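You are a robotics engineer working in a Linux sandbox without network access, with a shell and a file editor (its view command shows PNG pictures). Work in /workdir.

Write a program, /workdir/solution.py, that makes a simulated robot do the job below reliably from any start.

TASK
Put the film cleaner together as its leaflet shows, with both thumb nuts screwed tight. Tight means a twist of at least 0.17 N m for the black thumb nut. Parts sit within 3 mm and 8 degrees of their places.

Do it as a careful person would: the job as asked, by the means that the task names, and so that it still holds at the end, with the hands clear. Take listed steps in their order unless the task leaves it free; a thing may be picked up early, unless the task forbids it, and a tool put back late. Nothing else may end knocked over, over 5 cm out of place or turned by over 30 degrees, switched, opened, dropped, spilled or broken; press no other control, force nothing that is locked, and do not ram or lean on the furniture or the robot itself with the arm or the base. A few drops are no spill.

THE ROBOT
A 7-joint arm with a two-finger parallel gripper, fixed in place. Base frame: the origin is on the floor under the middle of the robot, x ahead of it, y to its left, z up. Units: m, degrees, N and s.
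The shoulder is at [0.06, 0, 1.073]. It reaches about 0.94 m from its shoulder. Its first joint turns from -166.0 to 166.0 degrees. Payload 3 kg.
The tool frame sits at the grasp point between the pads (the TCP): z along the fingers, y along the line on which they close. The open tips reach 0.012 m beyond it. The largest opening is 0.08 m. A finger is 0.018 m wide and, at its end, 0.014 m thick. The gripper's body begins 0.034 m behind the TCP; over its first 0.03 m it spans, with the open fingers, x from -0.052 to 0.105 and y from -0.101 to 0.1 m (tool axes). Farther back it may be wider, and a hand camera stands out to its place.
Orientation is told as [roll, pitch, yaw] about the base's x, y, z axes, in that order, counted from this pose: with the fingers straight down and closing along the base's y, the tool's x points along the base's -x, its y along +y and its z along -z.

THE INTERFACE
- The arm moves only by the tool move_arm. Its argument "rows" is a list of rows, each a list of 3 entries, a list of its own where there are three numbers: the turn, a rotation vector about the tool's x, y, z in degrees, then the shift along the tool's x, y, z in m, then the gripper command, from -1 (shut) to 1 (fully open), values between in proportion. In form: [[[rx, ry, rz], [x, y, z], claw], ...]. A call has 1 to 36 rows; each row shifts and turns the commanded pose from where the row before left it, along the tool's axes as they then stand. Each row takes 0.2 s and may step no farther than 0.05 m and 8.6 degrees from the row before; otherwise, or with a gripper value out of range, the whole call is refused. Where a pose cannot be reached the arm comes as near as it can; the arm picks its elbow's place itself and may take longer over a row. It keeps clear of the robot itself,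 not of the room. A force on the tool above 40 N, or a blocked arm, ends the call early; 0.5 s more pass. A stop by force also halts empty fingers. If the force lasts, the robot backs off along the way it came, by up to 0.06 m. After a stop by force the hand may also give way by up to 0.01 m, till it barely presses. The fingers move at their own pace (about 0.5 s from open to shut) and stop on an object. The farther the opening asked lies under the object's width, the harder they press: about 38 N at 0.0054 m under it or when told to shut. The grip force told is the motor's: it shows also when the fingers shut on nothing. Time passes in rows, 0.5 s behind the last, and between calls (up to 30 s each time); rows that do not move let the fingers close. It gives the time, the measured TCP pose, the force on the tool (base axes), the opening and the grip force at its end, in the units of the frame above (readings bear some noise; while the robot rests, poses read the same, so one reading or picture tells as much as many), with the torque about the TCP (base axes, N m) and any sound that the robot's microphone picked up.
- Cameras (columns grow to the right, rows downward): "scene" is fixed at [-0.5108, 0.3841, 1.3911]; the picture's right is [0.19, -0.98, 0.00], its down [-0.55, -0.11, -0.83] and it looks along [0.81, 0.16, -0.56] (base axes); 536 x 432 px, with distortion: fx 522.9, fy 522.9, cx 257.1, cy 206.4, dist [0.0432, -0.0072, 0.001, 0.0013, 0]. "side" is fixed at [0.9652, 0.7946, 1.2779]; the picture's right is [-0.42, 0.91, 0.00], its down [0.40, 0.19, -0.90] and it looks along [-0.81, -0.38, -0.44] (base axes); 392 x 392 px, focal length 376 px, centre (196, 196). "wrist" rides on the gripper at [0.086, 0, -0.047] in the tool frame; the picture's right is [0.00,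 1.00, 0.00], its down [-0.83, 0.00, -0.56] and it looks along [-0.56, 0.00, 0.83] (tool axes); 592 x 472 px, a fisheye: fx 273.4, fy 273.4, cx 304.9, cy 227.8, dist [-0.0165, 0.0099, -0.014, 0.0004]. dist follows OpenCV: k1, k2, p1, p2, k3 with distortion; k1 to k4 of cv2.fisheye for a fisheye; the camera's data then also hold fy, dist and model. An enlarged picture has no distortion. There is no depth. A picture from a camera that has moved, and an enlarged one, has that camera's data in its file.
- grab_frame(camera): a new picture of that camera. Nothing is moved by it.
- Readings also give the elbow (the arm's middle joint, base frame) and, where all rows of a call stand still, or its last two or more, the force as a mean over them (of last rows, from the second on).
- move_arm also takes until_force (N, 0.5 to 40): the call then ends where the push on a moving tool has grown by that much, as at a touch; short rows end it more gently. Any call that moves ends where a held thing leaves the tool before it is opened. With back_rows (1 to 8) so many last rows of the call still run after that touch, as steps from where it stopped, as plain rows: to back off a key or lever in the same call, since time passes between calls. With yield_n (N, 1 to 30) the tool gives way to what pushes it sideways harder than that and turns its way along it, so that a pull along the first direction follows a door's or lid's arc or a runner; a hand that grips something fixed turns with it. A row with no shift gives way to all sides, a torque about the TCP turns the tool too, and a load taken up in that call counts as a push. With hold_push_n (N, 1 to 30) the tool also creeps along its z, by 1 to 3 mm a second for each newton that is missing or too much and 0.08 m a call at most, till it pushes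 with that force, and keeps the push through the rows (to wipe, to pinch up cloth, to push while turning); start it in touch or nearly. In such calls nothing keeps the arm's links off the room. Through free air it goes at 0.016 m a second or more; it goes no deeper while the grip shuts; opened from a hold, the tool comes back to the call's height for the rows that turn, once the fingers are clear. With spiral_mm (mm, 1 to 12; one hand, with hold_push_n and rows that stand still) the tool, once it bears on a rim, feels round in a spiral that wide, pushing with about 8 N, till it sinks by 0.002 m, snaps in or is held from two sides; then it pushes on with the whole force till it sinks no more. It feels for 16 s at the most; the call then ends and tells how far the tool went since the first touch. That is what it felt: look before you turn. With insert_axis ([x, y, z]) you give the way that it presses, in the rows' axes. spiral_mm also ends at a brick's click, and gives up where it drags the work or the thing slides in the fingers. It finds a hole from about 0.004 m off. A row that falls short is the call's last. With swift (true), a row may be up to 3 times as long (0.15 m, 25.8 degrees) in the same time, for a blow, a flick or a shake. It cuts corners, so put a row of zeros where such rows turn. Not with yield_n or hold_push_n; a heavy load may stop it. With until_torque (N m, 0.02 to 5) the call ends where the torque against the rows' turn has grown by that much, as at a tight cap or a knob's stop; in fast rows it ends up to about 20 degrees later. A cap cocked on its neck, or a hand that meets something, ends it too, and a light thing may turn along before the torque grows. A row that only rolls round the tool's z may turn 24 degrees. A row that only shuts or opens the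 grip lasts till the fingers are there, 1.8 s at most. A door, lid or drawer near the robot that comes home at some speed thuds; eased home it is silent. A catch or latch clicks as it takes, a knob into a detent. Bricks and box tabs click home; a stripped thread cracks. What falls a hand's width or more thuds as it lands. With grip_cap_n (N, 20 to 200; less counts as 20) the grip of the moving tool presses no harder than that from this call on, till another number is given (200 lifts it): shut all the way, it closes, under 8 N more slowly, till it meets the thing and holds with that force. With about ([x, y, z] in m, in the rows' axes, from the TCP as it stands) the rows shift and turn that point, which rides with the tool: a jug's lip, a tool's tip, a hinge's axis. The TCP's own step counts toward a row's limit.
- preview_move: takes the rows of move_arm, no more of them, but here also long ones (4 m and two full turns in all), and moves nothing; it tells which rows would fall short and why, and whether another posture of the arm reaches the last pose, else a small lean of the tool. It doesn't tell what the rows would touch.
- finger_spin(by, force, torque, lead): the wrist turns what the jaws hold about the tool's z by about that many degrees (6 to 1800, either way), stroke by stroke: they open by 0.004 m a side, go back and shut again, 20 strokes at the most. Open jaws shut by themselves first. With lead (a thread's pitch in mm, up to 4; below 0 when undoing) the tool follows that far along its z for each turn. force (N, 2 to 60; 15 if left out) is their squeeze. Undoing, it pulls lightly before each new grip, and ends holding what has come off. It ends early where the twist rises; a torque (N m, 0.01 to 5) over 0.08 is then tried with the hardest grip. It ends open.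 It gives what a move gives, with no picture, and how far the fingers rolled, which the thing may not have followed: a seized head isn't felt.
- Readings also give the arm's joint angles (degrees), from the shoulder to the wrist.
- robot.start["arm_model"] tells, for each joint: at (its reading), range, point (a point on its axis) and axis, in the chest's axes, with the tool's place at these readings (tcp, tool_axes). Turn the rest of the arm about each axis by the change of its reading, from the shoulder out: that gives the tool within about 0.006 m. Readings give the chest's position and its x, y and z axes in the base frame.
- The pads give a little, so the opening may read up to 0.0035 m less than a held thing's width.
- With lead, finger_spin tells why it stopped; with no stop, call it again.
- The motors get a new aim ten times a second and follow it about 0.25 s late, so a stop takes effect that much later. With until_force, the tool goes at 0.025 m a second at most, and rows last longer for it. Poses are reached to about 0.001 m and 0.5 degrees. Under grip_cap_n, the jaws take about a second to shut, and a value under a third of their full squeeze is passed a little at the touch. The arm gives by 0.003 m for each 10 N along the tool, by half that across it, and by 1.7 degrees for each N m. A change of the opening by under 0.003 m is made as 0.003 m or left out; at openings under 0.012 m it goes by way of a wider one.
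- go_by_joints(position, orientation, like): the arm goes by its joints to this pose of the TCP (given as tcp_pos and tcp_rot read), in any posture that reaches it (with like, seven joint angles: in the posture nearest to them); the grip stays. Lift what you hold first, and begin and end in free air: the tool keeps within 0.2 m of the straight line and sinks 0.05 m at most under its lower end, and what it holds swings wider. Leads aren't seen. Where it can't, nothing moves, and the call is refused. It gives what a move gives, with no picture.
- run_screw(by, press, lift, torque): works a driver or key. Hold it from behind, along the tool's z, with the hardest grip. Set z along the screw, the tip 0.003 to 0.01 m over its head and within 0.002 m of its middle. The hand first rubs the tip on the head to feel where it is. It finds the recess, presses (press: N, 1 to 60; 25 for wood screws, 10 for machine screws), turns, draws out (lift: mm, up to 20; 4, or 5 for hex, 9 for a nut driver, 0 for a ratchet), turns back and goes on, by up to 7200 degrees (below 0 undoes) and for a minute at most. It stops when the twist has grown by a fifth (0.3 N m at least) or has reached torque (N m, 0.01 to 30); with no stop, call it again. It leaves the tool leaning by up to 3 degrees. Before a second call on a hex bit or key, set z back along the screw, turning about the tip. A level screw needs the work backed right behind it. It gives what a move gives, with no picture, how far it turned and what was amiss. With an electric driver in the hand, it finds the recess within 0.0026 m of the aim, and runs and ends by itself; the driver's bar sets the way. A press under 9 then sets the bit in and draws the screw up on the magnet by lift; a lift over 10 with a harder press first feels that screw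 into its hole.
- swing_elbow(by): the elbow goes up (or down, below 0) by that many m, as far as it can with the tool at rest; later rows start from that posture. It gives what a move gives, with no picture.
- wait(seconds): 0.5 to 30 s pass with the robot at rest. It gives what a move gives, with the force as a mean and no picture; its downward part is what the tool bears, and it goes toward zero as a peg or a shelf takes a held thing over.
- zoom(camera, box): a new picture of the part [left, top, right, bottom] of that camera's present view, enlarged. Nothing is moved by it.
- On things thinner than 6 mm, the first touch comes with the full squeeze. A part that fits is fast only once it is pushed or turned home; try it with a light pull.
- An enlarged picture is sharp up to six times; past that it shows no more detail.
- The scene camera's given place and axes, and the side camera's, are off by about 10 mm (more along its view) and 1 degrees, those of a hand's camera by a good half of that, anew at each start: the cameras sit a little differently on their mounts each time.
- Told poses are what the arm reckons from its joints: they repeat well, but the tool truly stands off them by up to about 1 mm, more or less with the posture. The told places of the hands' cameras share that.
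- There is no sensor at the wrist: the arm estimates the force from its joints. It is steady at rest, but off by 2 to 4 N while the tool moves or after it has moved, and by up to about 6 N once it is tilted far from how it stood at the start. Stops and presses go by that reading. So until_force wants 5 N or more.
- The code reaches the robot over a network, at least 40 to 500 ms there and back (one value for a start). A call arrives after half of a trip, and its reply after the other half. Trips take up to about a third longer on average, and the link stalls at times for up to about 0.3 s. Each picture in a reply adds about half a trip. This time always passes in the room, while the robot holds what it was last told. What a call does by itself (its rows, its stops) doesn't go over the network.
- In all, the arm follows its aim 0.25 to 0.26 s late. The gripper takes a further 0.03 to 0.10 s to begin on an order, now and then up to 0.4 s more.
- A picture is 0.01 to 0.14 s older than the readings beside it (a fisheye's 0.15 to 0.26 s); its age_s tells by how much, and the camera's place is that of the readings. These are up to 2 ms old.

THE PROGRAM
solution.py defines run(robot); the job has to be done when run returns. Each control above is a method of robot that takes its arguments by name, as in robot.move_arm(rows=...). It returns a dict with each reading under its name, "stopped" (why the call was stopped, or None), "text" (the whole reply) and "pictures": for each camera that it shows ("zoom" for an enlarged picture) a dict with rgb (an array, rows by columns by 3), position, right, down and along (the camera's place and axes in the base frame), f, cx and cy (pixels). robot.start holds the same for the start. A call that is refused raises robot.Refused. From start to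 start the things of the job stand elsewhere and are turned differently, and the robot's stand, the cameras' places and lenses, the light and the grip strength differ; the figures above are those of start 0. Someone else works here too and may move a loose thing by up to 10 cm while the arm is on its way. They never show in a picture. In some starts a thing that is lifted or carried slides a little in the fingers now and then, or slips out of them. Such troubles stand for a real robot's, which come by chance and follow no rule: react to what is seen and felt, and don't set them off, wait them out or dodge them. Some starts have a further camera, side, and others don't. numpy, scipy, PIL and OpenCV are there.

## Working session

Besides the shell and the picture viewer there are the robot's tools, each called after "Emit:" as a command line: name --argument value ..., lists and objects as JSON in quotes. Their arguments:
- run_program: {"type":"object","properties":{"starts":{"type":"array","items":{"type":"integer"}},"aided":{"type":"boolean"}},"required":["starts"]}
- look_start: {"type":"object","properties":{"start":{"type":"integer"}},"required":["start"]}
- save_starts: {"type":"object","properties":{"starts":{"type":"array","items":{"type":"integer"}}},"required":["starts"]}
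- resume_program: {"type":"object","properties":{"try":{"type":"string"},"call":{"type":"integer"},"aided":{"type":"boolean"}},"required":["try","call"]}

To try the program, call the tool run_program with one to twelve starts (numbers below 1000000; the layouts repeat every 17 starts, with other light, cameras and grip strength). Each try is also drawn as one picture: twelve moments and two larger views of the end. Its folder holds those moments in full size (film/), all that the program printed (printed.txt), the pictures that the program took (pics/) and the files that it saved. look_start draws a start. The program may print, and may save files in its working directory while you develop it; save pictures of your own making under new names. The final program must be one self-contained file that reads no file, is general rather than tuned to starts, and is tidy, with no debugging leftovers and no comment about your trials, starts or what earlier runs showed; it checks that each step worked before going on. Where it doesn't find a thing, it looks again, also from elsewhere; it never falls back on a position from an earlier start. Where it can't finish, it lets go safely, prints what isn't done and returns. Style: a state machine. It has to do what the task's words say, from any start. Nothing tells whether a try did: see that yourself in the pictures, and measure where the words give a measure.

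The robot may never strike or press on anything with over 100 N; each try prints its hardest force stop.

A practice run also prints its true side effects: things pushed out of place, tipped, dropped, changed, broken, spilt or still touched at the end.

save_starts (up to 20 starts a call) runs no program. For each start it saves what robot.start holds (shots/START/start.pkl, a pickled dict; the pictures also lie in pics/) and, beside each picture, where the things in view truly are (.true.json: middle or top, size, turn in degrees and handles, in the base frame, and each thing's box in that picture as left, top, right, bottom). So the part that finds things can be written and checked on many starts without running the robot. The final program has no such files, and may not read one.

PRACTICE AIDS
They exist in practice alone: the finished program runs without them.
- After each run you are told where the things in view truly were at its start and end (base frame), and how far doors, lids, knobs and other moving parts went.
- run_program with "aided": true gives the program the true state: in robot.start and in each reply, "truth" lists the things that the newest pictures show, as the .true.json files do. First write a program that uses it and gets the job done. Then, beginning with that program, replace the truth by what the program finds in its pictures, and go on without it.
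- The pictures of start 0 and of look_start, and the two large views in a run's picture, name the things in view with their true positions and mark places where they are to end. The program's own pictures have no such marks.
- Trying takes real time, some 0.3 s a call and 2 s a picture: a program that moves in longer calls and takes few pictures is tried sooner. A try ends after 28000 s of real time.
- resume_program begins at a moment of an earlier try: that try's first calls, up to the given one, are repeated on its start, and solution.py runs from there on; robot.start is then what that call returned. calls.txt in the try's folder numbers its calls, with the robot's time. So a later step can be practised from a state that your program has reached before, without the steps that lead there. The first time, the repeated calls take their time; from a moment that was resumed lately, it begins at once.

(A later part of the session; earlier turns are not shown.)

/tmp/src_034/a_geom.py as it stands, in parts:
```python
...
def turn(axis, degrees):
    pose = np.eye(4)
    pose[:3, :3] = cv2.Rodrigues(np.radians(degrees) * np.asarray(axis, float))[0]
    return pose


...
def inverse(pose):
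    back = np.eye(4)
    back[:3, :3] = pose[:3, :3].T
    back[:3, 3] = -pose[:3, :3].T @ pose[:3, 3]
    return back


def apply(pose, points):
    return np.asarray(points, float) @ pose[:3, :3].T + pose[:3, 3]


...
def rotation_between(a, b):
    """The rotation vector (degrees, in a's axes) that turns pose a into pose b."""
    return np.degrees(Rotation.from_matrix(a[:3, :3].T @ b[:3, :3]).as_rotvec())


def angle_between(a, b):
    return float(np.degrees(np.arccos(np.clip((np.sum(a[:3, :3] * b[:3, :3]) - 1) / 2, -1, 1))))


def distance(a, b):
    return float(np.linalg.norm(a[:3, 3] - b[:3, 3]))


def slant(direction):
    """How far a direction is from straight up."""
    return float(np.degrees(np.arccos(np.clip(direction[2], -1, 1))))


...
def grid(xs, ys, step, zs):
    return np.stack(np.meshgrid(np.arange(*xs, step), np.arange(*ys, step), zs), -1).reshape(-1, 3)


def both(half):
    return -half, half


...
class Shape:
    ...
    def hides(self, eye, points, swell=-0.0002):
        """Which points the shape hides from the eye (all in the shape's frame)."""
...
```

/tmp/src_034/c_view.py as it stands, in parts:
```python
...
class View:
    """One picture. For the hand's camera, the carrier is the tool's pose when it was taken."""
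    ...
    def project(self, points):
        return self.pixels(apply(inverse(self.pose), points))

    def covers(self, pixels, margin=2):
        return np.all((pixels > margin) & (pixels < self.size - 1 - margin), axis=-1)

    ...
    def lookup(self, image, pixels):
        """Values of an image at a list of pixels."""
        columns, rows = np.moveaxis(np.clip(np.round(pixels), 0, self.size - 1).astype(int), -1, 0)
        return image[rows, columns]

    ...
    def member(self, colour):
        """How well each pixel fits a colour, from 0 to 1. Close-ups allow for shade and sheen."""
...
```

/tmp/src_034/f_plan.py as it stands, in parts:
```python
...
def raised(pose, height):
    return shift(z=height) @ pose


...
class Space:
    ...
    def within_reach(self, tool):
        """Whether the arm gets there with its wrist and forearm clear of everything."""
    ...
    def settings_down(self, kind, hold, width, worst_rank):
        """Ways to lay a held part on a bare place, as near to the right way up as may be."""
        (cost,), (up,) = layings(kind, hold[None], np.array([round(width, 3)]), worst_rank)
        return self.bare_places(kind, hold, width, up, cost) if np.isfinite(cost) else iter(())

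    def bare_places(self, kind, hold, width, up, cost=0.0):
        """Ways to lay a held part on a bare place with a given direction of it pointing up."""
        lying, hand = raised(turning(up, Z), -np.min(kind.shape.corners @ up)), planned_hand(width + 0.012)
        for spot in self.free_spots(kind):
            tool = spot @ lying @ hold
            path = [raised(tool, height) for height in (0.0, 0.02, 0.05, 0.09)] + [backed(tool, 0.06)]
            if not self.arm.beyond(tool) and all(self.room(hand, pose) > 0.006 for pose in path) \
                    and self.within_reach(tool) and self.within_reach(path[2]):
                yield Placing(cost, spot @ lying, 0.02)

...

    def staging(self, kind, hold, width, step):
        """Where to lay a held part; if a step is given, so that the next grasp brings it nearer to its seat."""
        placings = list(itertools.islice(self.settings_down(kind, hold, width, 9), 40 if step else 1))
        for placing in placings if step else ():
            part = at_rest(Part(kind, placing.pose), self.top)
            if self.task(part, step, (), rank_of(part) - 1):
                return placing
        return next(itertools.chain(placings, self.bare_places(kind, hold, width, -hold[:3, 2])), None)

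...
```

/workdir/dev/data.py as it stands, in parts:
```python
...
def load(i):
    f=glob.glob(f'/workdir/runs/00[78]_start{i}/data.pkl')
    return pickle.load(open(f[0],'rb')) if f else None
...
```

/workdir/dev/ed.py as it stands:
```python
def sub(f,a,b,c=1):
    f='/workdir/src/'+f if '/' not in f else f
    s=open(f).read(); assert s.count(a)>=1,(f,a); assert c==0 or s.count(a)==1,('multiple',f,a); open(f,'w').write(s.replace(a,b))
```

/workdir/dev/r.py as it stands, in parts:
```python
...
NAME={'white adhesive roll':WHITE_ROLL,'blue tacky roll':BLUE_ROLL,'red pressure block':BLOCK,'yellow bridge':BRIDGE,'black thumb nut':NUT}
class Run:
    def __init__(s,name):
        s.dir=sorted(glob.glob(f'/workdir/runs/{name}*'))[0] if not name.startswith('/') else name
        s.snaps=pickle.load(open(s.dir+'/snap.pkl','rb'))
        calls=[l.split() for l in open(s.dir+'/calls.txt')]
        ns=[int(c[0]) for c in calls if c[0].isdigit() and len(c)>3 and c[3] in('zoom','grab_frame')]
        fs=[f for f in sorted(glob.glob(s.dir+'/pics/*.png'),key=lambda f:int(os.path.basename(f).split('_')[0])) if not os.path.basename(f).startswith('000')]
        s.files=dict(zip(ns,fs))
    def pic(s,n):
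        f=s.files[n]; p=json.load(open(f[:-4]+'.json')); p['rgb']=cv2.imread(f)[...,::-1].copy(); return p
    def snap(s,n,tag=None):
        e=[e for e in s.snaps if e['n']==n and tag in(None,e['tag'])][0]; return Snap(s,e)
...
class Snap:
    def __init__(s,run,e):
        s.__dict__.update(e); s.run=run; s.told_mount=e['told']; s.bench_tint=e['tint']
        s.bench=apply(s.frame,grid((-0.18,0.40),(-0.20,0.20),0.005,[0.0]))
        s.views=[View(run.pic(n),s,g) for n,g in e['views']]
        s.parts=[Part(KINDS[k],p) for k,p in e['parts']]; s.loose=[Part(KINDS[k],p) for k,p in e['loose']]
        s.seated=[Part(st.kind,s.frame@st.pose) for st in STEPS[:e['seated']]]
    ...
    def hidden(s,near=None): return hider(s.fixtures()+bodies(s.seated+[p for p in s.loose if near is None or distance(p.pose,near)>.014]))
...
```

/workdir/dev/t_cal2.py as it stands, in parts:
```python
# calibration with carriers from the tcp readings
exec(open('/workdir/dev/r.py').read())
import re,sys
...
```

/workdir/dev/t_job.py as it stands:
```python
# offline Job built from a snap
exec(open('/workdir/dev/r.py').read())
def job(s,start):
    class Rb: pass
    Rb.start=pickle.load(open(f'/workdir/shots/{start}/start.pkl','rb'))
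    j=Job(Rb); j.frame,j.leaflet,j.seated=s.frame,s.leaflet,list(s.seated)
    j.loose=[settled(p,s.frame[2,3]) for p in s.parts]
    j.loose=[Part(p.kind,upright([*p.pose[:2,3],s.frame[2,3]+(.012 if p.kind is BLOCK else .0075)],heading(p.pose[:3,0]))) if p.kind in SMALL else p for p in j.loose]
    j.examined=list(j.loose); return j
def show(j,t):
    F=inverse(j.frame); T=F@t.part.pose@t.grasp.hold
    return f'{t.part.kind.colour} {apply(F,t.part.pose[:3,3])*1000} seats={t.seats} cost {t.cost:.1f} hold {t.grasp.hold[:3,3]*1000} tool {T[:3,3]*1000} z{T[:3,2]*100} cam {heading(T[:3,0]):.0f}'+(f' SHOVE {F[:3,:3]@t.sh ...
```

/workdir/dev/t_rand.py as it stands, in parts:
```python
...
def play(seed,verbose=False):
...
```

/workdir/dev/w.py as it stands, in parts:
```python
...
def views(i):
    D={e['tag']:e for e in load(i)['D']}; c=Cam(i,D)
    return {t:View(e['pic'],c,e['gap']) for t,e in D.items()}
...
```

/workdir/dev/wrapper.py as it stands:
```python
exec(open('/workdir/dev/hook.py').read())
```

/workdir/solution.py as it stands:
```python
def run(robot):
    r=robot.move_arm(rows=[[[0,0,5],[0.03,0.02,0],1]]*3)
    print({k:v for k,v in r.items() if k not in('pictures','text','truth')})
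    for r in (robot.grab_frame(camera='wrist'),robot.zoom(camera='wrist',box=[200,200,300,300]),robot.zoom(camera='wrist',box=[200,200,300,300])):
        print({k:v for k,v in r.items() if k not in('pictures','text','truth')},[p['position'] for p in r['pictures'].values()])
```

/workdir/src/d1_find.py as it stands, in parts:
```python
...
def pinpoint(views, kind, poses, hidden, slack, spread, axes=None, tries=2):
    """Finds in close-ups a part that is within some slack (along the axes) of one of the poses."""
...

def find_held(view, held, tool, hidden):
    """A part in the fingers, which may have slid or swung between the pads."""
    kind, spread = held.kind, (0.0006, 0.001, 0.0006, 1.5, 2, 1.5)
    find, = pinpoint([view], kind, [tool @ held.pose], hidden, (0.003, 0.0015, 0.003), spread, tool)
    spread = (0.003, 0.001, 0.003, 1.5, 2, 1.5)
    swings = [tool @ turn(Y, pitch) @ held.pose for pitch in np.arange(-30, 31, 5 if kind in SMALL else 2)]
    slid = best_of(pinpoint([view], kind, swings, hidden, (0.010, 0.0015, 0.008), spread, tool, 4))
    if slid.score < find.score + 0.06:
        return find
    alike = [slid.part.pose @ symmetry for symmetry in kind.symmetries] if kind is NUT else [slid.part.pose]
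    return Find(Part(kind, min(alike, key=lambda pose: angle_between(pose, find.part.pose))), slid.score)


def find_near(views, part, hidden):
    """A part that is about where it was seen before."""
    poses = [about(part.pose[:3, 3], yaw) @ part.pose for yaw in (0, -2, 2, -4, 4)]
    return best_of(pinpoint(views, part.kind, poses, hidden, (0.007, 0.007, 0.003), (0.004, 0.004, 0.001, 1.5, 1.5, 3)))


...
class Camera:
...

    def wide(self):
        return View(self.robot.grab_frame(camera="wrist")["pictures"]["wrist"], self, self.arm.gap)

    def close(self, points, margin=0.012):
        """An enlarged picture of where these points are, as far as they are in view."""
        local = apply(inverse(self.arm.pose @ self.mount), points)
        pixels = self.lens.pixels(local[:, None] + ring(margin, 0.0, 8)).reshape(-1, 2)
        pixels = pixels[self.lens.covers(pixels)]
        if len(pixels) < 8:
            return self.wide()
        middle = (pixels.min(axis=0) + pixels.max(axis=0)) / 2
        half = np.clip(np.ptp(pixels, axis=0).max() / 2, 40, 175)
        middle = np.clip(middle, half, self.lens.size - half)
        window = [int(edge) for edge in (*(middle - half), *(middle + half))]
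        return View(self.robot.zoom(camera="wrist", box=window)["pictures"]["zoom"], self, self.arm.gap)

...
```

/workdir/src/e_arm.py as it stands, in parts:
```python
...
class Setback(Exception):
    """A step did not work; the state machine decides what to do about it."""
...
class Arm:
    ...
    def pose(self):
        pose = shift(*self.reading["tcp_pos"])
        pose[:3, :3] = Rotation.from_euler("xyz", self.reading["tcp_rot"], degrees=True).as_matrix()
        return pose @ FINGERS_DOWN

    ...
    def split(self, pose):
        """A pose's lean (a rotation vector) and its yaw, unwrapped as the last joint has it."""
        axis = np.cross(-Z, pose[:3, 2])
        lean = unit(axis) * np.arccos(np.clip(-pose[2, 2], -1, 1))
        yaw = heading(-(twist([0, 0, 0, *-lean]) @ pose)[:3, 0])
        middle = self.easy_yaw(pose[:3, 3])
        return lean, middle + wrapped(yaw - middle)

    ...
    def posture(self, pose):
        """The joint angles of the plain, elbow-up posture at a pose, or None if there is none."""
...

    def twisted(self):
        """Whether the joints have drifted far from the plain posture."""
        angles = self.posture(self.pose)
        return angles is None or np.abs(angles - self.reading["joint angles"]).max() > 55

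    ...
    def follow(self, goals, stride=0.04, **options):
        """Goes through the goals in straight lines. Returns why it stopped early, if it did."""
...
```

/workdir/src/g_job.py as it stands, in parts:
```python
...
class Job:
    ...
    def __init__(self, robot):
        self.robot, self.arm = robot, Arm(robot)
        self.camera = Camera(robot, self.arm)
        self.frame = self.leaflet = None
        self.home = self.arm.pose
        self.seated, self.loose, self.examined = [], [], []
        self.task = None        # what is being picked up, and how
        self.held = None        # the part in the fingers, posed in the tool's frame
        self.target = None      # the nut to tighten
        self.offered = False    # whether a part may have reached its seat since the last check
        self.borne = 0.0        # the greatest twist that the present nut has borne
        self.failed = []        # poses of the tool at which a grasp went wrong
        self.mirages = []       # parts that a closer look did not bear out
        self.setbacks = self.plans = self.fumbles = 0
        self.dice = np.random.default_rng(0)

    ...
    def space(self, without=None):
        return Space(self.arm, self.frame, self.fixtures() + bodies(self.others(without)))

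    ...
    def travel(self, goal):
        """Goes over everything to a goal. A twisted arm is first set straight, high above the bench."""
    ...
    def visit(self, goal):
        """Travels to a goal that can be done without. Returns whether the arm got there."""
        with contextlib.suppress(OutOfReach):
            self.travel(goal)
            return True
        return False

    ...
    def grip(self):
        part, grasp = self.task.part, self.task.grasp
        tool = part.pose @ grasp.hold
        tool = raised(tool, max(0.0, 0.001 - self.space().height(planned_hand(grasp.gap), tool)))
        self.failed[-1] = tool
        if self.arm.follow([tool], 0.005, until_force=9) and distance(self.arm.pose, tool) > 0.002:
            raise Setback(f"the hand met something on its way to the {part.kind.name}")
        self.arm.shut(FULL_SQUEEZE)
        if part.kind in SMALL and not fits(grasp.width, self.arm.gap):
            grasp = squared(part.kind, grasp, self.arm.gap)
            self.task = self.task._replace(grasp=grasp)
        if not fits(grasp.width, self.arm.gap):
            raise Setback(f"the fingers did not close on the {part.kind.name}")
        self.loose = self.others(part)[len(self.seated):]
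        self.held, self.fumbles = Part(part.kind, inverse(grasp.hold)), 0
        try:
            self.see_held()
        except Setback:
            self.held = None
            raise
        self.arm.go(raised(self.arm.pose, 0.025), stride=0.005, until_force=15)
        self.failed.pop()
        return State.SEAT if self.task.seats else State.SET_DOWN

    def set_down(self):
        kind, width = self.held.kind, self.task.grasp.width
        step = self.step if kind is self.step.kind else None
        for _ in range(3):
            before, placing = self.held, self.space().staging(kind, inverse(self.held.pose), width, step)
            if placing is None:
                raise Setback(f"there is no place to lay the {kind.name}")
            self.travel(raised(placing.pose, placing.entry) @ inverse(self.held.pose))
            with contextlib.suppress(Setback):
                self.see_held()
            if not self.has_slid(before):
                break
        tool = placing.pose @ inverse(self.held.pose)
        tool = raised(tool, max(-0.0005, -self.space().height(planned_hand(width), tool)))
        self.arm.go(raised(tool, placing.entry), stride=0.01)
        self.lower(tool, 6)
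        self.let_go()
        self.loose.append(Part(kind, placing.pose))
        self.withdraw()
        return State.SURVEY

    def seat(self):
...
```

```bash
cd /workdir && export OMP_NUM_THREADS=1; cat > /tmp/e3.py <<'EOF'
exec(open('dev/ed.py').read())
sub('src/d1_find.py', '''    def wide(self):
        return View(self.robot.grab_frame(camera="wrist")["pictures"]["wrist"], self, self.arm.gap)
''', '''    def view(self, picture):
        """A picture's told place has a bias of its own, so the tool's reading stands in for it."""
        view = View(picture, self, self.arm.gap)
        view.carrier[:3, 3] = self.arm.pose[:3, 3]
        return view

    def wide(self):
        return self.view(self.robot.grab_frame(camera="wrist")["pictures"]["wrist"])
''')
sub('src/d1_find.py', '''View(self.robot.zoom(camera="wrist", box=window)["pictures"]["zoom"], self, self.arm.gap)''', '''self.view(self.robot.zoom(camera="wrist", box=window)["pictures"]["zoom"])''')
sub('dev/r.py', '''        s.files=dict(zip(ns,fs))
''', '''        s.files=dict(zip(ns,fs)); s.J={}
        if os.path.exists(s.dir+'/joints.txt') and int(os.path.basename(s.dir)[:3])>38:
            import re
            for l in open(s.dir+'/joints.txt'): s.J[int(l.split()[0])]=np.array(re.findall(r'\\[([^\\]]*)\\]',l)[2].split(),float)/1000
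''')
sub('dev/r.py', '''        s.parts=[''', '''        for v,(n,g) in zip(s.views,e['views']):
            if run.J: v.carrier[:3,3]=run.J[max(k for k in run.J if k<n)]
        s.parts=[''')
EOF
python3 /tmp/e3.py; cat > dev/t_held.py <<'EOF'
# held blocks: candidates with and without the spill term, against the true tilt
exec(open('/workdir/dev/r.py').read())
import sys
def spill(view,part,hidden):
    halo=grid(both(.016),both(.016),.0012,[0.0])@view.pose[:3,:3].T+part.pose[:3,3]
    far=3*halo-2*view.eye; back=inverse(part.pose)
    inside=part.kind.shape.hides(apply(back,view.eye),apply(back,far),0.0008)
    px=view.project(halo); val=view.lookup(view.member(part.kind.colour),px)*view.covers(px)
    return val[~inside].sum()/max(val.sum(),1)
for d in sorted(glob.glob('/workdir/runs/'+sys.argv[1])):
    R=Run(d)
    for e in R.snaps:
        if e['tag']!='held' or KINDS[e['parts'][0][0]] is not BLOCK: continue
        s=Snap(R,e); v=s.views[0]; hid=s.hidden(); tool=s.tool; held=Part(BLOCK,inverse(tool)@s.guess)
        t=min([t for t in s.truth if 'block' in t['name']],key=lambda t:np.linalg.norm(t['centre']-s.guess[:3,3]),default=None)
        if t is None or np.linalg.norm(t['centre']-s.guess[:3,3])>.02: continue
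        kind=BLOCK
        find,=pinpoint([v],kind,[tool@held.pose],hid,(0.003,0.0015,0.003),(0.0006,0.001,0.0006,1.5,2,1.5),tool)
        sw=pinpoint([v],kind,[tool@turn(Y,p)@held.pose for p in np.arange(-30,31,5)],hid,(0.010,0.0015,0.008),(0.003,0.001,0.003,1.5,2,1.5),tool,4)
        def desc(f): return f'{f.score:.2f} sp{spill(v,f.part,hid):.2f} dt{slant(f.part.pose[:3,2])-t["tilt"]:.0f} e{np.linalg.norm(f.part.pose[:3,3]-t["centre"])*1000:.1f}'
        ch=s.parts[0]; bad=abs(slant(ch.pose[:3,2])-t['tilt'])>5 or np.linalg.norm(ch.pose[:3,3]-t['centre'])>.004
        if bad or spill(v,ch,hid)>.04 or angle_between(ch.pose,s.guess)>4: print(d[-12:],s.n,'BAD' if bad else 'ok ',desc(find),'||',' | '.join(map(desc,sw)),flush=True)
EOF
python3 dev/t_held.py '03[47]*' 2>&1 | cut -c1-190
```

```text
/034_start10 223 ok  0.80 sp0.00 dt1 e1.9 || 0.88 sp0.00 dt3 e1.5 | 0.80 sp0.00 dt1 e2.6 | 0.80 sp0.02 dt7 e2.7 | 0.64 sp0.04 dt12 e3.4
034_start110 230 ok  0.89 sp0.00 dt2 e1.9 || 0.95 sp0.00 dt3 e3.8 | 0.87 sp0.00 dt1 e2.1 | 0.78 sp0.00 dt5 e1.9 | 0.83 sp0.00 dt7 e2.9
034_start110 233 ok  0.89 sp0.00 dt-2 e3.1 || 1.00 sp0.00 dt2 e1.7 | 0.89 sp0.00 dt-2 e3.0 | 0.72 sp0.00 dt8 e3.2 | 0.71 sp0.00 dt2 e5.4
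037_start115 236 ok  0.42 sp0.02 dt-2 e2.3 || 0.93 sp0.02 dt-10 e1.6 | 0.51 sp0.03 dt-6 e0.8 | 0.52 sp0.03 dt-1 e1.0 | 0.95 sp0.02 dt3 e1.7
037_start115 282 BAD 0.96 sp0.00 dt1 e4.3 || 1.00 sp0.00 dt1 e3.0 | 0.58 sp0.00 dt1 e2.8 | 0.58 sp0.00 dt6 e3.0 | 0.96 sp0.01 dt4 e2.1
037_start115 481 BAD 0.62 sp0.00 dt-3 e1.2 || 0.84 sp0.02 dt7 e2.7 | 0.61 sp0.00 dt2 e2.6 | 0.85 sp0.07 dt14 e4.2 | 0.74 sp0.00 dt-3 e2.0
037_start115 483 BAD 0.85 sp0.09 dt-14 e5.2 || 0.86 sp0.09 dt-14 e5.2 | 0.91 sp0.07 dt-8 e4.2 | 0.86 sp0.05 dt-5 e4.0 | 0.82 sp0.04 dt1 e4.4
037_start115 488 BAD 0.85 sp0.11 dt-13 e4.9 || 0.89 sp0.10 dt-14 e4.4 | 0.87 sp0.05 dt-5 e3.4 | 0.83 sp0.07 dt-8 e3.7 | 0.78 sp0.03 dt1 e4.0
037_start115 493 BAD 0.95 sp0.09 dt-14 e4.3 || 0.95 sp0.09 dt-14 e4.3 | 0.90 sp0.05 dt-5 e3.0 | 0.94 sp0.07 dt-8 e3.5 | 0.87 sp0.04 dt2 e3.7
037_start115 498 BAD 0.82 sp0.10 dt-14 e4.7 || 0.78 sp0.05 dt-5 e3.7 | 0.83 sp0.04 dt2 e3.7 | 0.80 sp0.06 dt-8 e3.9 | 0.82 sp0.10 dt-14 e4.7
037_start115 503 BAD 0.77 sp0.11 dt-14 e4.8 || 0.71 sp0.05 dt-4 e3.9 | 0.81 sp0.04 dt1 e4.0 | 0.79 sp0.07 dt-8 e4.0 | 0.80 sp0.11 dt-14 e4.6
037_start115 509 BAD 0.74 sp0.09 dt-14 e4.9 || 0.75 sp0.06 dt-8 e4.1 | 0.75 sp0.04 dt-4 e4.3 | 0.78 sp0.04 dt1 e4.1 | 0.74 sp0.09 dt-14 e4.8
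037_start115 514 BAD 0.86 sp0.10 dt-13 e4.1 || 0.83 sp0.05 dt-5 e3.0 | 0.80 sp0.04 dt0 e3.2 | 0.91 sp0.07 dt-9 e3.2 | 0.88 sp0.10 dt-13 e4.2
037_start115 519 BAD 0.69 sp0.10 dt-14 e4.4 || 0.75 sp0.05 dt1 e2.9 | 0.62 sp0.05 dt-3 e3.4 | 0.71 sp0.06 dt-8 e3.9 | 0.69 sp0.10 dt-14 e4.5
037_start115 524 BAD 0.74 sp0.11 dt-14 e4.5 || 0.73 sp0.11 dt-14 e4.6 | 0.70 sp0.06 dt-5 e3.7 | 0.73 sp0.06 dt-8 e4.2 | 0.79 sp0.06 dt0 e3.0
037_start115 529 BAD 0.75 sp0.11 dt-14 e4.9 || 0.78 sp0.05 dt1 e4.3 | 0.61 sp0.05 dt-4 e4.5 | 0.75 sp0.11 dt-14 e5.1 | 0.73 sp0.06 dt-8 e4.3
037_start115 534 BAD 0.74 sp0.10 dt-14 e4.7 || 0.67 sp0.06 dt-4 e4.0 | 0.76 sp0.04 dt0 e3.5 | 0.72 sp0.06 dt-9 e4.1 | 0.49 sp0.10 dt-13 e5.0
037_start205 305 BAD 0.23 sp0.07 dt-3 e1.9 || 0.27 sp0.04 dt21 e4.0 | 0.30 sp0.05 dt26 e5.0 | 0.28 sp0.05 dt16 e3.1 | 0.52 sp0.06 dt6 e2.6
037_start205 331 ok  0.00 sp0.10 dt-1 e0.7 || 0.00 sp0.12 dt29 e8.2 | 0.00 sp0.11 dt24 e6.8 | 0.00 sp0.11 dt19 e5.4 | 0.00 sp0.10 dt14 e4.1
037_start205 357 BAD 0.39 sp0.03 dt0 e2.9 || 0.32 sp0.05 dt-24 e4.3 | 0.34 sp0.06 dt-30 e5.3 | 0.42 sp0.04 dt-19 e4.1 | 0.59 sp0.04 dt-14 e5.5
037_start205 361 BAD 0.47 sp0.02 dt-15 e5.4 || 0.50 sp0.00 dt-29 e5.0 | 0.43 sp0.01 dt-19 e4.1 | 0.88 sp0.00 dt-33 e4.8 | 0.50 sp0.00 dt-24 e4.3
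037_start205 491 BAD 0.77 sp0.02 dt1 e2.2 || 0.52 sp0.05 dt-4 e2.1 | 0.76 sp0.02 dt2 e2.2 | 0.56 sp0.03 dt-9 e2.5 | 0.92 sp0.02 dt-14 e5.2
037_start205 494 BAD 0.54 sp0.00 dt-15 e8.1 || 0.81 sp0.01 dt-5 e7.0 | 0.75 sp0.00 dt0 e3.9 | 0.54 sp0.00 dt-15 e7.9 | 0.33 sp0.00 dt-10 e7.7
037_start205 525 BAD 0.32 sp0.03 dt-0 e6.6 || 0.00 sp0.51 dt29 e17.3 | 0.00 sp0.53 dt23 e16.1 | 0.32 sp0.05 dt14 e1.6 | 0.37 sp0.00 dt19 e3.5
037_start205 531 BAD 0.39 sp0.01 dt-1 e7.3 || 0.00 sp0.33 dt29 e18.4 | 0.00 sp0.34 dt24 e17.3 | 0.52 sp0.00 dt-1 e4.9 | 0.65 sp0.00 dt4 e4.8
037_start208 346 BAD 0.85 sp0.02 dt0 e2.2 || 0.84 sp0.02 dt0 e2.7 | 0.96 sp0.03 dt-31 e3.5 | 0.90 sp0.02 dt-3 e3.2 | 0.64 sp0.02 dt6 e2.0
037_start208 349 BAD 0.92 sp0.02 dt-32 e2.3 || 0.97 sp0.00 dt-45 e4.5 | 0.54 sp0.00 dt-41 e3.6 | 0.56 sp0.00 dt-36 e2.7 | 0.94 sp0.02 dt-32 e2.3
037_start210 223 ok  0.80 sp0.00 dt-2 e2.1 || 0.93 sp0.00 dt1 e1.1 | 0.79 sp0.00 dt-2 e2.8 | 0.79 sp0.00 dt1 e5.0 | 0.66 sp0.00 dt7 e2.8
037_start213 302 BAD 0.61 sp0.00 dt-0 e1.6 || 0.92 sp0.00 dt14 e6.2 | 0.96 sp0.00 dt0 e4.1 | 0.87 sp0.00 dt9 e4.7 | 0.45 sp0.00 dt4 e2.2
037_start213 304 BAD 0.97 sp0.00 dt1 e4.1 || 0.97 sp0.00 dt0 e4.8 | 0.95 sp0.01 dt4 e5.6 | 0.93 sp0.00 dt10 e6.8 | 0.93 sp0.01 dt14 e7.7
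037_start218 265 ok  0.84 sp0.01 dt-2 e2.9 || 0.99 sp0.01 dt1 e1.8 | 0.83 sp0.01 dt-2 e3.2 | 0.72 sp0.01 dt6 e2.7 | 0.66 sp0.01 dt2 e2.8
```

```bash
cd /workdir && export OMP_NUM_THREADS=1; cat > /tmp/v4.py <<'EOF'
exec(open('/workdir/dev/r.py').read())
for d in sorted(glob.glob('/workdir/runs/03[0-7]*')):
    if not os.path.exists(d+'/snap.pkl'): continue
    S=pickle.load(open(d+'/snap.pkl','rb')); prev=None
    for e in S:
        if e['tag']!='held': prev=None; continue
        kind=KINDS[e['parts'][0][0]]; tool=e['tool']
        t=min([t for t in e['truth'] or [] if NAME.get(t['name']) is kind],key=lambda t:np.linalg.norm(t['centre']-e['guess'][:3,3]),default=None)
        if t is None or np.linalg.norm(t['centre']-e['guess'][:3,3])>.03: continue
        c=apply(inverse(tool),t['centre'])*1000
        h=inverse(tool)@e['parts'][0][1]; g=inverse(tool)@e['guess']
        if prev is not None and np.linalg.norm(c-prev)>2.0: print(d[-12:],e['n'],kind.colour,'true slide',c-prev,'seen',(h-g)[:3,3]*1000,g[:3,:3]@rotation_between(g,h),'down',-tool[2,:3])
        prev=c
EOF
python3 /tmp/v4.py | cut -c1-170
```

```text
034_start104 258 yellow true slide [-0.6  0.6  2.7] seen [0.2 0.3 2.5] [-0.1  2.1 -0.2] down [0.2 0.0 1.0]
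034_start110 193 red true slide [ 0.4 -0.0  2.0] seen [-0.2 -1.1  2.2] [-0.1  1.0 -0.2] down [ 0.0 -0.0  1.0]
034_start110 269 yellow true slide [ 0.3 -1.1  1.7] seen [-1.2  1.1  1.6] [0.1 0.6 0.3] down [-0.0 -0.0  1.0]
034_start110 317 black true slide [ 0.2 -0.3  5.1] seen [0.6 0.7 4.6] [0.1 0.1 0.1] down [0.0 0.0 1.0]
034_start114 46 white true slide [-0.2  0.6 10.0] seen [ 0.6  0.2 10.1] [-0.0  2.5 -0.4] down [0.0 0.5 0.9]
034_start119 46 white true slide [ 1.7  1.2 -0.1] seen [-0.7  1.0 -0.5] [0.0 0.0 0.0] down [0.0 0.5 0.9]
034_start119 391 red true slide [2.1 0.6 0.5] seen [1.2 0.7 1.8] [-0.0 -0.3 -0.1] down [0.6 0.0 0.8]
034_start119 429 red true slide [ 0.7 -0.6  2.5] seen [0.0 0.1 0.3] [-0.3  0.7  0.0] down [ 0.0 -0.0  1.0]
034_start119 464 yellow true slide [1.7 0.1 2.8] seen [-1.1  0.9  3.0] [0.2 2.3 0.0] down [-0.0  0.0  1.0]
037_start119 189 blue true slide [0.4 0.1 6.5] seen [-1.2  0.0  6.1] [ 0.0 -0.1 -0.3] down [-0.0 -0.5  0.9]
037_start119 225 white true slide [-0.4  0.3  2.9] seen [0.2 0.4 3.5] [-0.0  3.9 -0.6] down [0.0 0.0 1.0]
037_start119 330 red true slide [0.1 1.2 2.8] seen [ 0.9 -0.2  1.8] [-0.3 -1.6  0.0] down [ 0.3 -0.0  1.0]
037_start119 366 yellow true slide [0.9 1.0 5.7] seen [-1.0  1.1  5.3] [-0.0  5.2  0.0] down [-0.0  0.0  1.0]
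037_start205 104 blue true slide [-1.6  2.2  0.3] seen [ 0.0 -2.1 -0.1] [-0.0  0.2 -0.3] down [ 0.0 -0.4  0.9]
037_start205 163 blue true slide [-0.6  1.9  2.4] seen [ 0.1 -1.9  2.0] [-0.0 -4.8  0.0] down [-0.3 -0.5  0.8]
037_start205 361 red true slide [-0.3  2.0  0.1] seen [-0.8 -0.6  3.5] [-0.1 18.4 -0.3] down [-0.6 -0.0  0.8]
037_start205 494 red true slide [-3.1  1.8  1.3] seen [-1.3 -0.1 -0.2] [-0.0 -9.8 -0.0] down [-0.8 -0.0  0.6]
037_start205 525 red true slide [ 2.7 -1.0  2.8] seen [-0.1  1.0 -0.2] [ 0.2  0.2 -0.0] down [0.8 0.0 0.5]
037_start205 570 red true slide [-0.7 -2.5  0.0] seen [0.3 1.2 0.6] [ 0.1 -0.3  0.2] down [0.8 0.0 0.5]
037_start205 603 yellow true slide [ 0.1 -0.0  2.7] seen [-1.4  0.1  3.1] [ 0.1  2.8 -0.3] down [-0.3  0.0  1.0]
037_start210 43 blue true slide [-2.0 -0.1  2.5] seen [-2.2  1.5  3.0] [ 0.1 -3.0 -0.2] down [-0.4 -0.0  0.9]
037_start211 282 yellow true slide [-0.2 -0.1  2.0] seen [ 1.4 -0.2  3.0] [ 0.2  2.7 -0.2] down [ 0.0 -0.0  1.0]
037_start215 81 blue true slide [-2.8  0.1 -0.4] seen [-4.4  0.1  0.9] [0.0 1.1 0.0] down [ 0.0 -0.5  0.9]
037_start215 118 blue true slide [-0.4 -0.1  4.0] seen [-2.3 -0.8  4.1] [ 0.0  3.6 -0.5] down [-0.1  0.0  1.0]
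037_start215 316 yellow true slide [-0.2  0.6  2.5] seen [0.3 0.5 3.4] [-0.1  1.9 -0.0] down [-0.0  0.0  1.0]
```

```bash
cd /workdir && export OMP_NUM_THREADS=1; cat > /tmp/e4.py <<'EOF'
exec(open('dev/ed.py').read())
s=open('src/d1_find.py').read(); a=s.index('def find_held('); b=s.index('def find_near(')
open('src/d1_find.py','w').write(s[:a]+'''def find_held(view, held, tool, hidden):
    """A part in the fingers. It may have slid or swung between the pads, but the less so, the likelier."""
    kind, before = held.kind, tool @ held.pose
    slack, spread = (0.003, 0.0015, 0.003), (0.0006, 0.001, 0.0006, 1.5, 2, 1.5)
    firm, = pinpoint([view], kind, [before], hidden, slack, spread, tool)
    slack, spread = (0.010, 0.0015, 0.008), (0.003, 0.001, 0.003, 1.5, 2, 1.5)
    swings = [tool @ turn(Y, pitch) @ held.pose for pitch in np.arange(-30, 31, 5 if kind in SMALL else 2) if pitch]
    moved = [find for poses in ([before], swings) for find in pinpoint([view], kind, poses, hidden, slack, spread, tool, 4)]
    return max([firm] + moved, key=lambda find: find.score + 0.06 * (find is firm)
               - 0.01 * angle_between(before, find.part.pose) - 10 * distance(before, find.part.pose))


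'''+s[b:])
sub('src/d1_find.py','''    moved = [find for poses in ([before], swings) for find in pinpoint([view], kind, poses, hidden, slack, spread, tool, 4)]
''','''    moved = pinpoint([view], kind, [before], hidden, slack, spread, tool)
    moved += pinpoint([view], kind, swings, hidden, slack, spread, tool, 4)
''')
sub('src/d1_find.py','0.06 * (find is firm)','0.04 * (find is firm)')
# staging away from the wrist's singularity and from places that failed
sub('src/e_arm.py','''    def twisted(self):''','''    def cramped(self, pose):
        """Whether a pose is so near the robot that the wrist is straight or bent back, where it swings wildly."""
        angles = self.posture(pose)
        return angles is None or angles[5] < 12

    def twisted(self):''')
sub('src/f_plan.py','''                    and self.within_reach(tool) and self.within_reach(path[2]):''','''                    and not self.arm.cramped(tool) and self.within_reach(tool) and self.within_reach(path[2]):''')
sub('src/f_plan.py','''    def staging(self, kind, hold, width, step):
        """Where to lay a held part; if a step is given, so that the next grasp brings it nearer to its seat."""
        placings = list(itertools.islice(self.settings_down(kind, hold, width, 9), 40 if step else 1))
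''','''    def staging(self, kind, hold, width, step, failed):
        """Where to lay a held part; if a step is given, so that the next grasp brings it nearer to its seat."""
        untried = (placing for placing in self.settings_down(kind, hold, width, 9)
                   if all(distance(placing.pose @ hold, tool) > 0.04 for tool in failed))
        placings = list(itertools.islice(untried, 40 if step else 1))
''')
sub('src/g_job.py','''            before, placing = self.held, self.space().staging(kind, inverse(self.held.pose), width, step)
            if placing is None:
                raise Setback(f"there is no place to lay the {kind.name}")
            self.travel(raised(placing.pose, placing.entry) @ inverse(self.held.pose))
''','''            before, placing = self.held, self.space().staging(kind, inverse(self.held.pose), width, step, self.failed)
            if placing is None:
                raise Setback(f"there is no place to lay the {kind.name}")
            if not self.visit(raised(placing.pose, placing.entry) @ inverse(self.held.pose)):
                self.failed.append(placing.pose @ inverse(self.held.pose))
                raise Setback(f"the place to lay the {kind.name} is out of reach")
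''')
sub('src/g_job.py',"# poses of the tool at which a grasp went wrong","# poses of the tool at which something went wrong")
sub('src/g_job.py','''        self.failed[-1] = tool
        if self.arm.follow([tool], 0.005, until_force=9) and distance(self.arm.pose, tool) > 0.002:''','''        self.failed[-1], near_enough = tool, 0.003 if self.setbacks else 0.002
        if self.arm.follow([tool], 0.005, until_force=9) and distance(self.arm.pose, tool) > near_enough:''')
EOF
python3 /tmp/e4.py; python3 dev/lint.py; grep -n "staging" dev/*.py; sed -n 1,60p dev/t_rand.py | cut -c1-200
```

```text
once: ['find_frame', 'start_thread', 'check_seat', 'spin_down', 'recover', 'free_arm', 'survey', 'plan', 'final_check', 'give_up', 'grip', 'approach', 'examine', 'set_down']
outline {'_eye'}
attrs set()
blank []
dev/t_rand.py:47:        else: new=j.space().staging(t.part.kind,t.grasp.hold,t.grasp.width,j.step if t.part.kind is j.step.kind else None).pose; hist.append('move'+t.part.kind.colour[:3])
# random drops: can the planner (ideal execution) get the part seated?
exec(open('/workdir/dev/t_job.py').read()); _d=dict(globals()); exec(open('/workdir/dev/w.py').read(),_d)
np.set_printoptions(precision=0,suppress=True,linewidth=200,floatmode='fixed')
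def case(seed):
    rng=np.random.default_rng(seed); i=int(rng.choice([k for k in range(17) if k!=12]))
    F,parts,leaf=_d['world'](i); parts=[Part(KINDS[_d['KINDS'].index(p.kind)],p.pose) for p in parts]
    class Rb: start=load(i)['start']
    j=Job(Rb); F=F.copy(); F[2,3]=.74; j.frame,j.leaflet=F,leaf@shift(y=-.002); j.leaflet[2,3]=.74
    n=int(rng.integers(9))
    for st in STEPS[:n]:
        c=sorted([p for p in parts if p.kind is st.kind],key=lambda p:-p.pose[2,3]); parts=[p for p in parts if p is not c[0]]; j.seated.append(Part(st.kind,F@st.pose))
    k=STEPS[n].kind; c=[p for p in parts if p.kind is k]; parts=[p for p in parts if p.kind is not k]; old=c[0]
    parts=[p for p in parts if p.pose[2,3]<.74+p.kind.shape.high[2]+.002 or p.kind in SMALL]
    j.loose=parts; sp=j.space()
    while True:
        xy=apply(F,[rng.uniform(-.17,.2),rng.uniform(-.13,.18),0])[:2] if rng.random()<.6 else old.pose[:2,3]+rng.normal(0,.03,2)
        rest=k.rests[rng.integers(len(k.rests)) if k is not NUT else rng.integers(4)].pose
        T=upright([*xy,0],rng.uniform(0,360) if rng.random()<.6 else heading(F[:3,0])+rng.normal(0,8))@rest; T[2,3]=.74-apply(T,k.shape.corners)[:,2].min()
        b=apply(inverse(F),T[:3,3])
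        if k in SMALL and abs(b[0])<.098 and abs(b[1])<.032: T[2,3]+=.0101
        if b[1]>-.18 and sp.room(k.shape,raised(T,.001))>0.0002 and sp.relief[sp.cells(T[:3,3])]<T[2,3] and FRAME.depth(apply(inverse(F),T[None,:3,3]))[0]>0 and LEAFLET.depth(apply(inverse(j.leaflet),
    j.loose=parts+[Part(k,T)]
    return j,i,n,T
def drop(p):
    if p.kind not in SMALL: return p.pose
    up=max((r.pose[2,:3] for r in p.kind.rests),key=lambda u:u@p.pose[2,:3]); w=p.pose[:3,:3]@up
    T=shift(*p.pose[:3,3])@turn(unit(np.cross(w,Z)),slant(w))@shift(*-p.pose[:3,3])@p.pose
    return raised(T,.74-apply(T,p.kind.shape.corners)[:,2].min()) if p.pose[2,3]<.756 else T
def shoved(t):
    v=t.shove-.004*unit(t.shove); P=t.part.pose
    if t.part.kind in SMALL or abs(unit(v)@P[:3,0])>.5: return shift(*v)@P
    x=(t.grasp.hold@shift(z=.01))[0,3]; h=t.part.kind.shape.solids[0].corners[:,0].max()
    if abs(x)<.4*h: return shift(*v)@P
    spot=apply(P,[.8*h*np.sign(x),0,0]); pv=apply(P,[-.5*h*np.sign(x),0,0])
    return upright(pv,heading(spot+v-pv)-heading(spot-pv))@shift(*-pv)@P
def play(seed,verbose=False):
    j,i,n,T=case(seed); hist=[]; t0=time.time(); T=inverse(j.frame)@T; ok=False
    for _ in range(7):
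        j.examined=list(j.loose)
        try: j.plan()
        except Setback: break
        t=j.task
        if verbose: print(show(j,t))
        if t.seats: ok=True; break
        j.loose=[p for p in j.loose if p is not t.part]
        if t.shove is not None: new=shoved(t); hist.append('shove'+t.part.kind.colour[:3])
        else: new=j.space().staging(t.part.kind,t.grasp.hold,t.grasp.width,j.step if t.part.kind is j.step.kind else None).pose; hist.append('move'+t.part.kind.colour[:3])
        new=drop(Part(t.part.kind,new)); j.loose.append(Part(t.part.kind,new))
        if verbose: print('   ->',rank_of(Part(t.part.kind,new)),apply(inverse(j.frame),new[:3,3])*1000,new[2,:3]*100,(inverse(j.frame)@new)[:3,2]*100)
    print('ok  ' if ok else 'FAIL',seed,'L',i,'step',n,STEPS[n].kind.colour,T[:3,3]*1000,f'yaw {heading(T[:3,0]):.0f} tilt {slant(T[:3,2]):.0f}',hist,f'{time.time()-t0:.0f}s',flush=True)
if __name__=='__main__' and len(sys.argv)>1:
    for a in sys.argv[1:]:
        for seed in (range(*map(int,a.split(':'))) if ':' in a else [int(a)]): play(seed,':' not in a)
```

```bash
cd /workdir && export OMP_NUM_THREADS=1; sed -i 's/else None).pose; hist/else None,()).pose; hist/' dev/t_rand.py; (timeout 560 python3 dev/t_rand.py 0:60 > /tmp/r1.txt 2>&1 &) ; timeout 560 python3 dev/t_rand.py 60:120 > /tmp/r2.txt 2>&1; sleep 5; cat /tmp/r1.txt /tmp/r2.txt | grep -c '^ok'; cat /tmp/r1.txt /tmp/r2.txt | grep -v '^ok' | cut -c1-200
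```

```text
114
FAIL 31 L 8 step 8 black [379. 240.  12.] yaw 154 tilt 90 [] 2s
FAIL 77 L 0 step 7 black [-80. -26.  20.] yaw -61 tilt 46 [] 2s
FAIL 92 L 7 step 5 red [-40. -27.  19.] yaw -6 tilt 90 [] 2s
FAIL 98 L 5 step 8 black [301. 315.  10.] yaw 156 tilt 46 ['shovebla'] 2s
FAIL 106 L 8 step 8 black [-125.   14.    8.] yaw 162 tilt 0 [] 3s
FAIL 108 L 0 step 7 black [-125.  180.   10.] yaw 91 tilt 46 ['shovebla', 'shovebla', 'shovebla', 'shovebla', 'shovebla', 'shovebla', 'shovebla'] 48s
```

```bash
cd /workdir && export OMP_NUM_THREADS=1; cat > /tmp/v5.py <<'EOF'
import sys; sys.argv=sys.argv[:1]
exec(open('/workdir/dev/t_rand.py').read())
Arm.cramped=lambda *a:False
for s in (31,77,92,98,106): play(s)
EOF
python3 /tmp/v5.py | cut -c1-200; cp dev/wrapper.py solution.py
```

```text
FAIL 31 L 8 step 8 black [379. 240.  12.] yaw 154 tilt 90 [] 2s
FAIL 77 L 0 step 7 black [-80. -26.  20.] yaw -61 tilt 46 [] 2s
FAIL 92 L 7 step 5 red [-40. -27.  19.] yaw -6 tilt 90 [] 2s
FAIL 98 L 5 step 8 black [301. 315.  10.] yaw 156 tilt 46 ['shovebla'] 2s
FAIL 106 L 8 step 8 black [-125.   14.    8.] yaw 162 tilt 0 [] 3s
```

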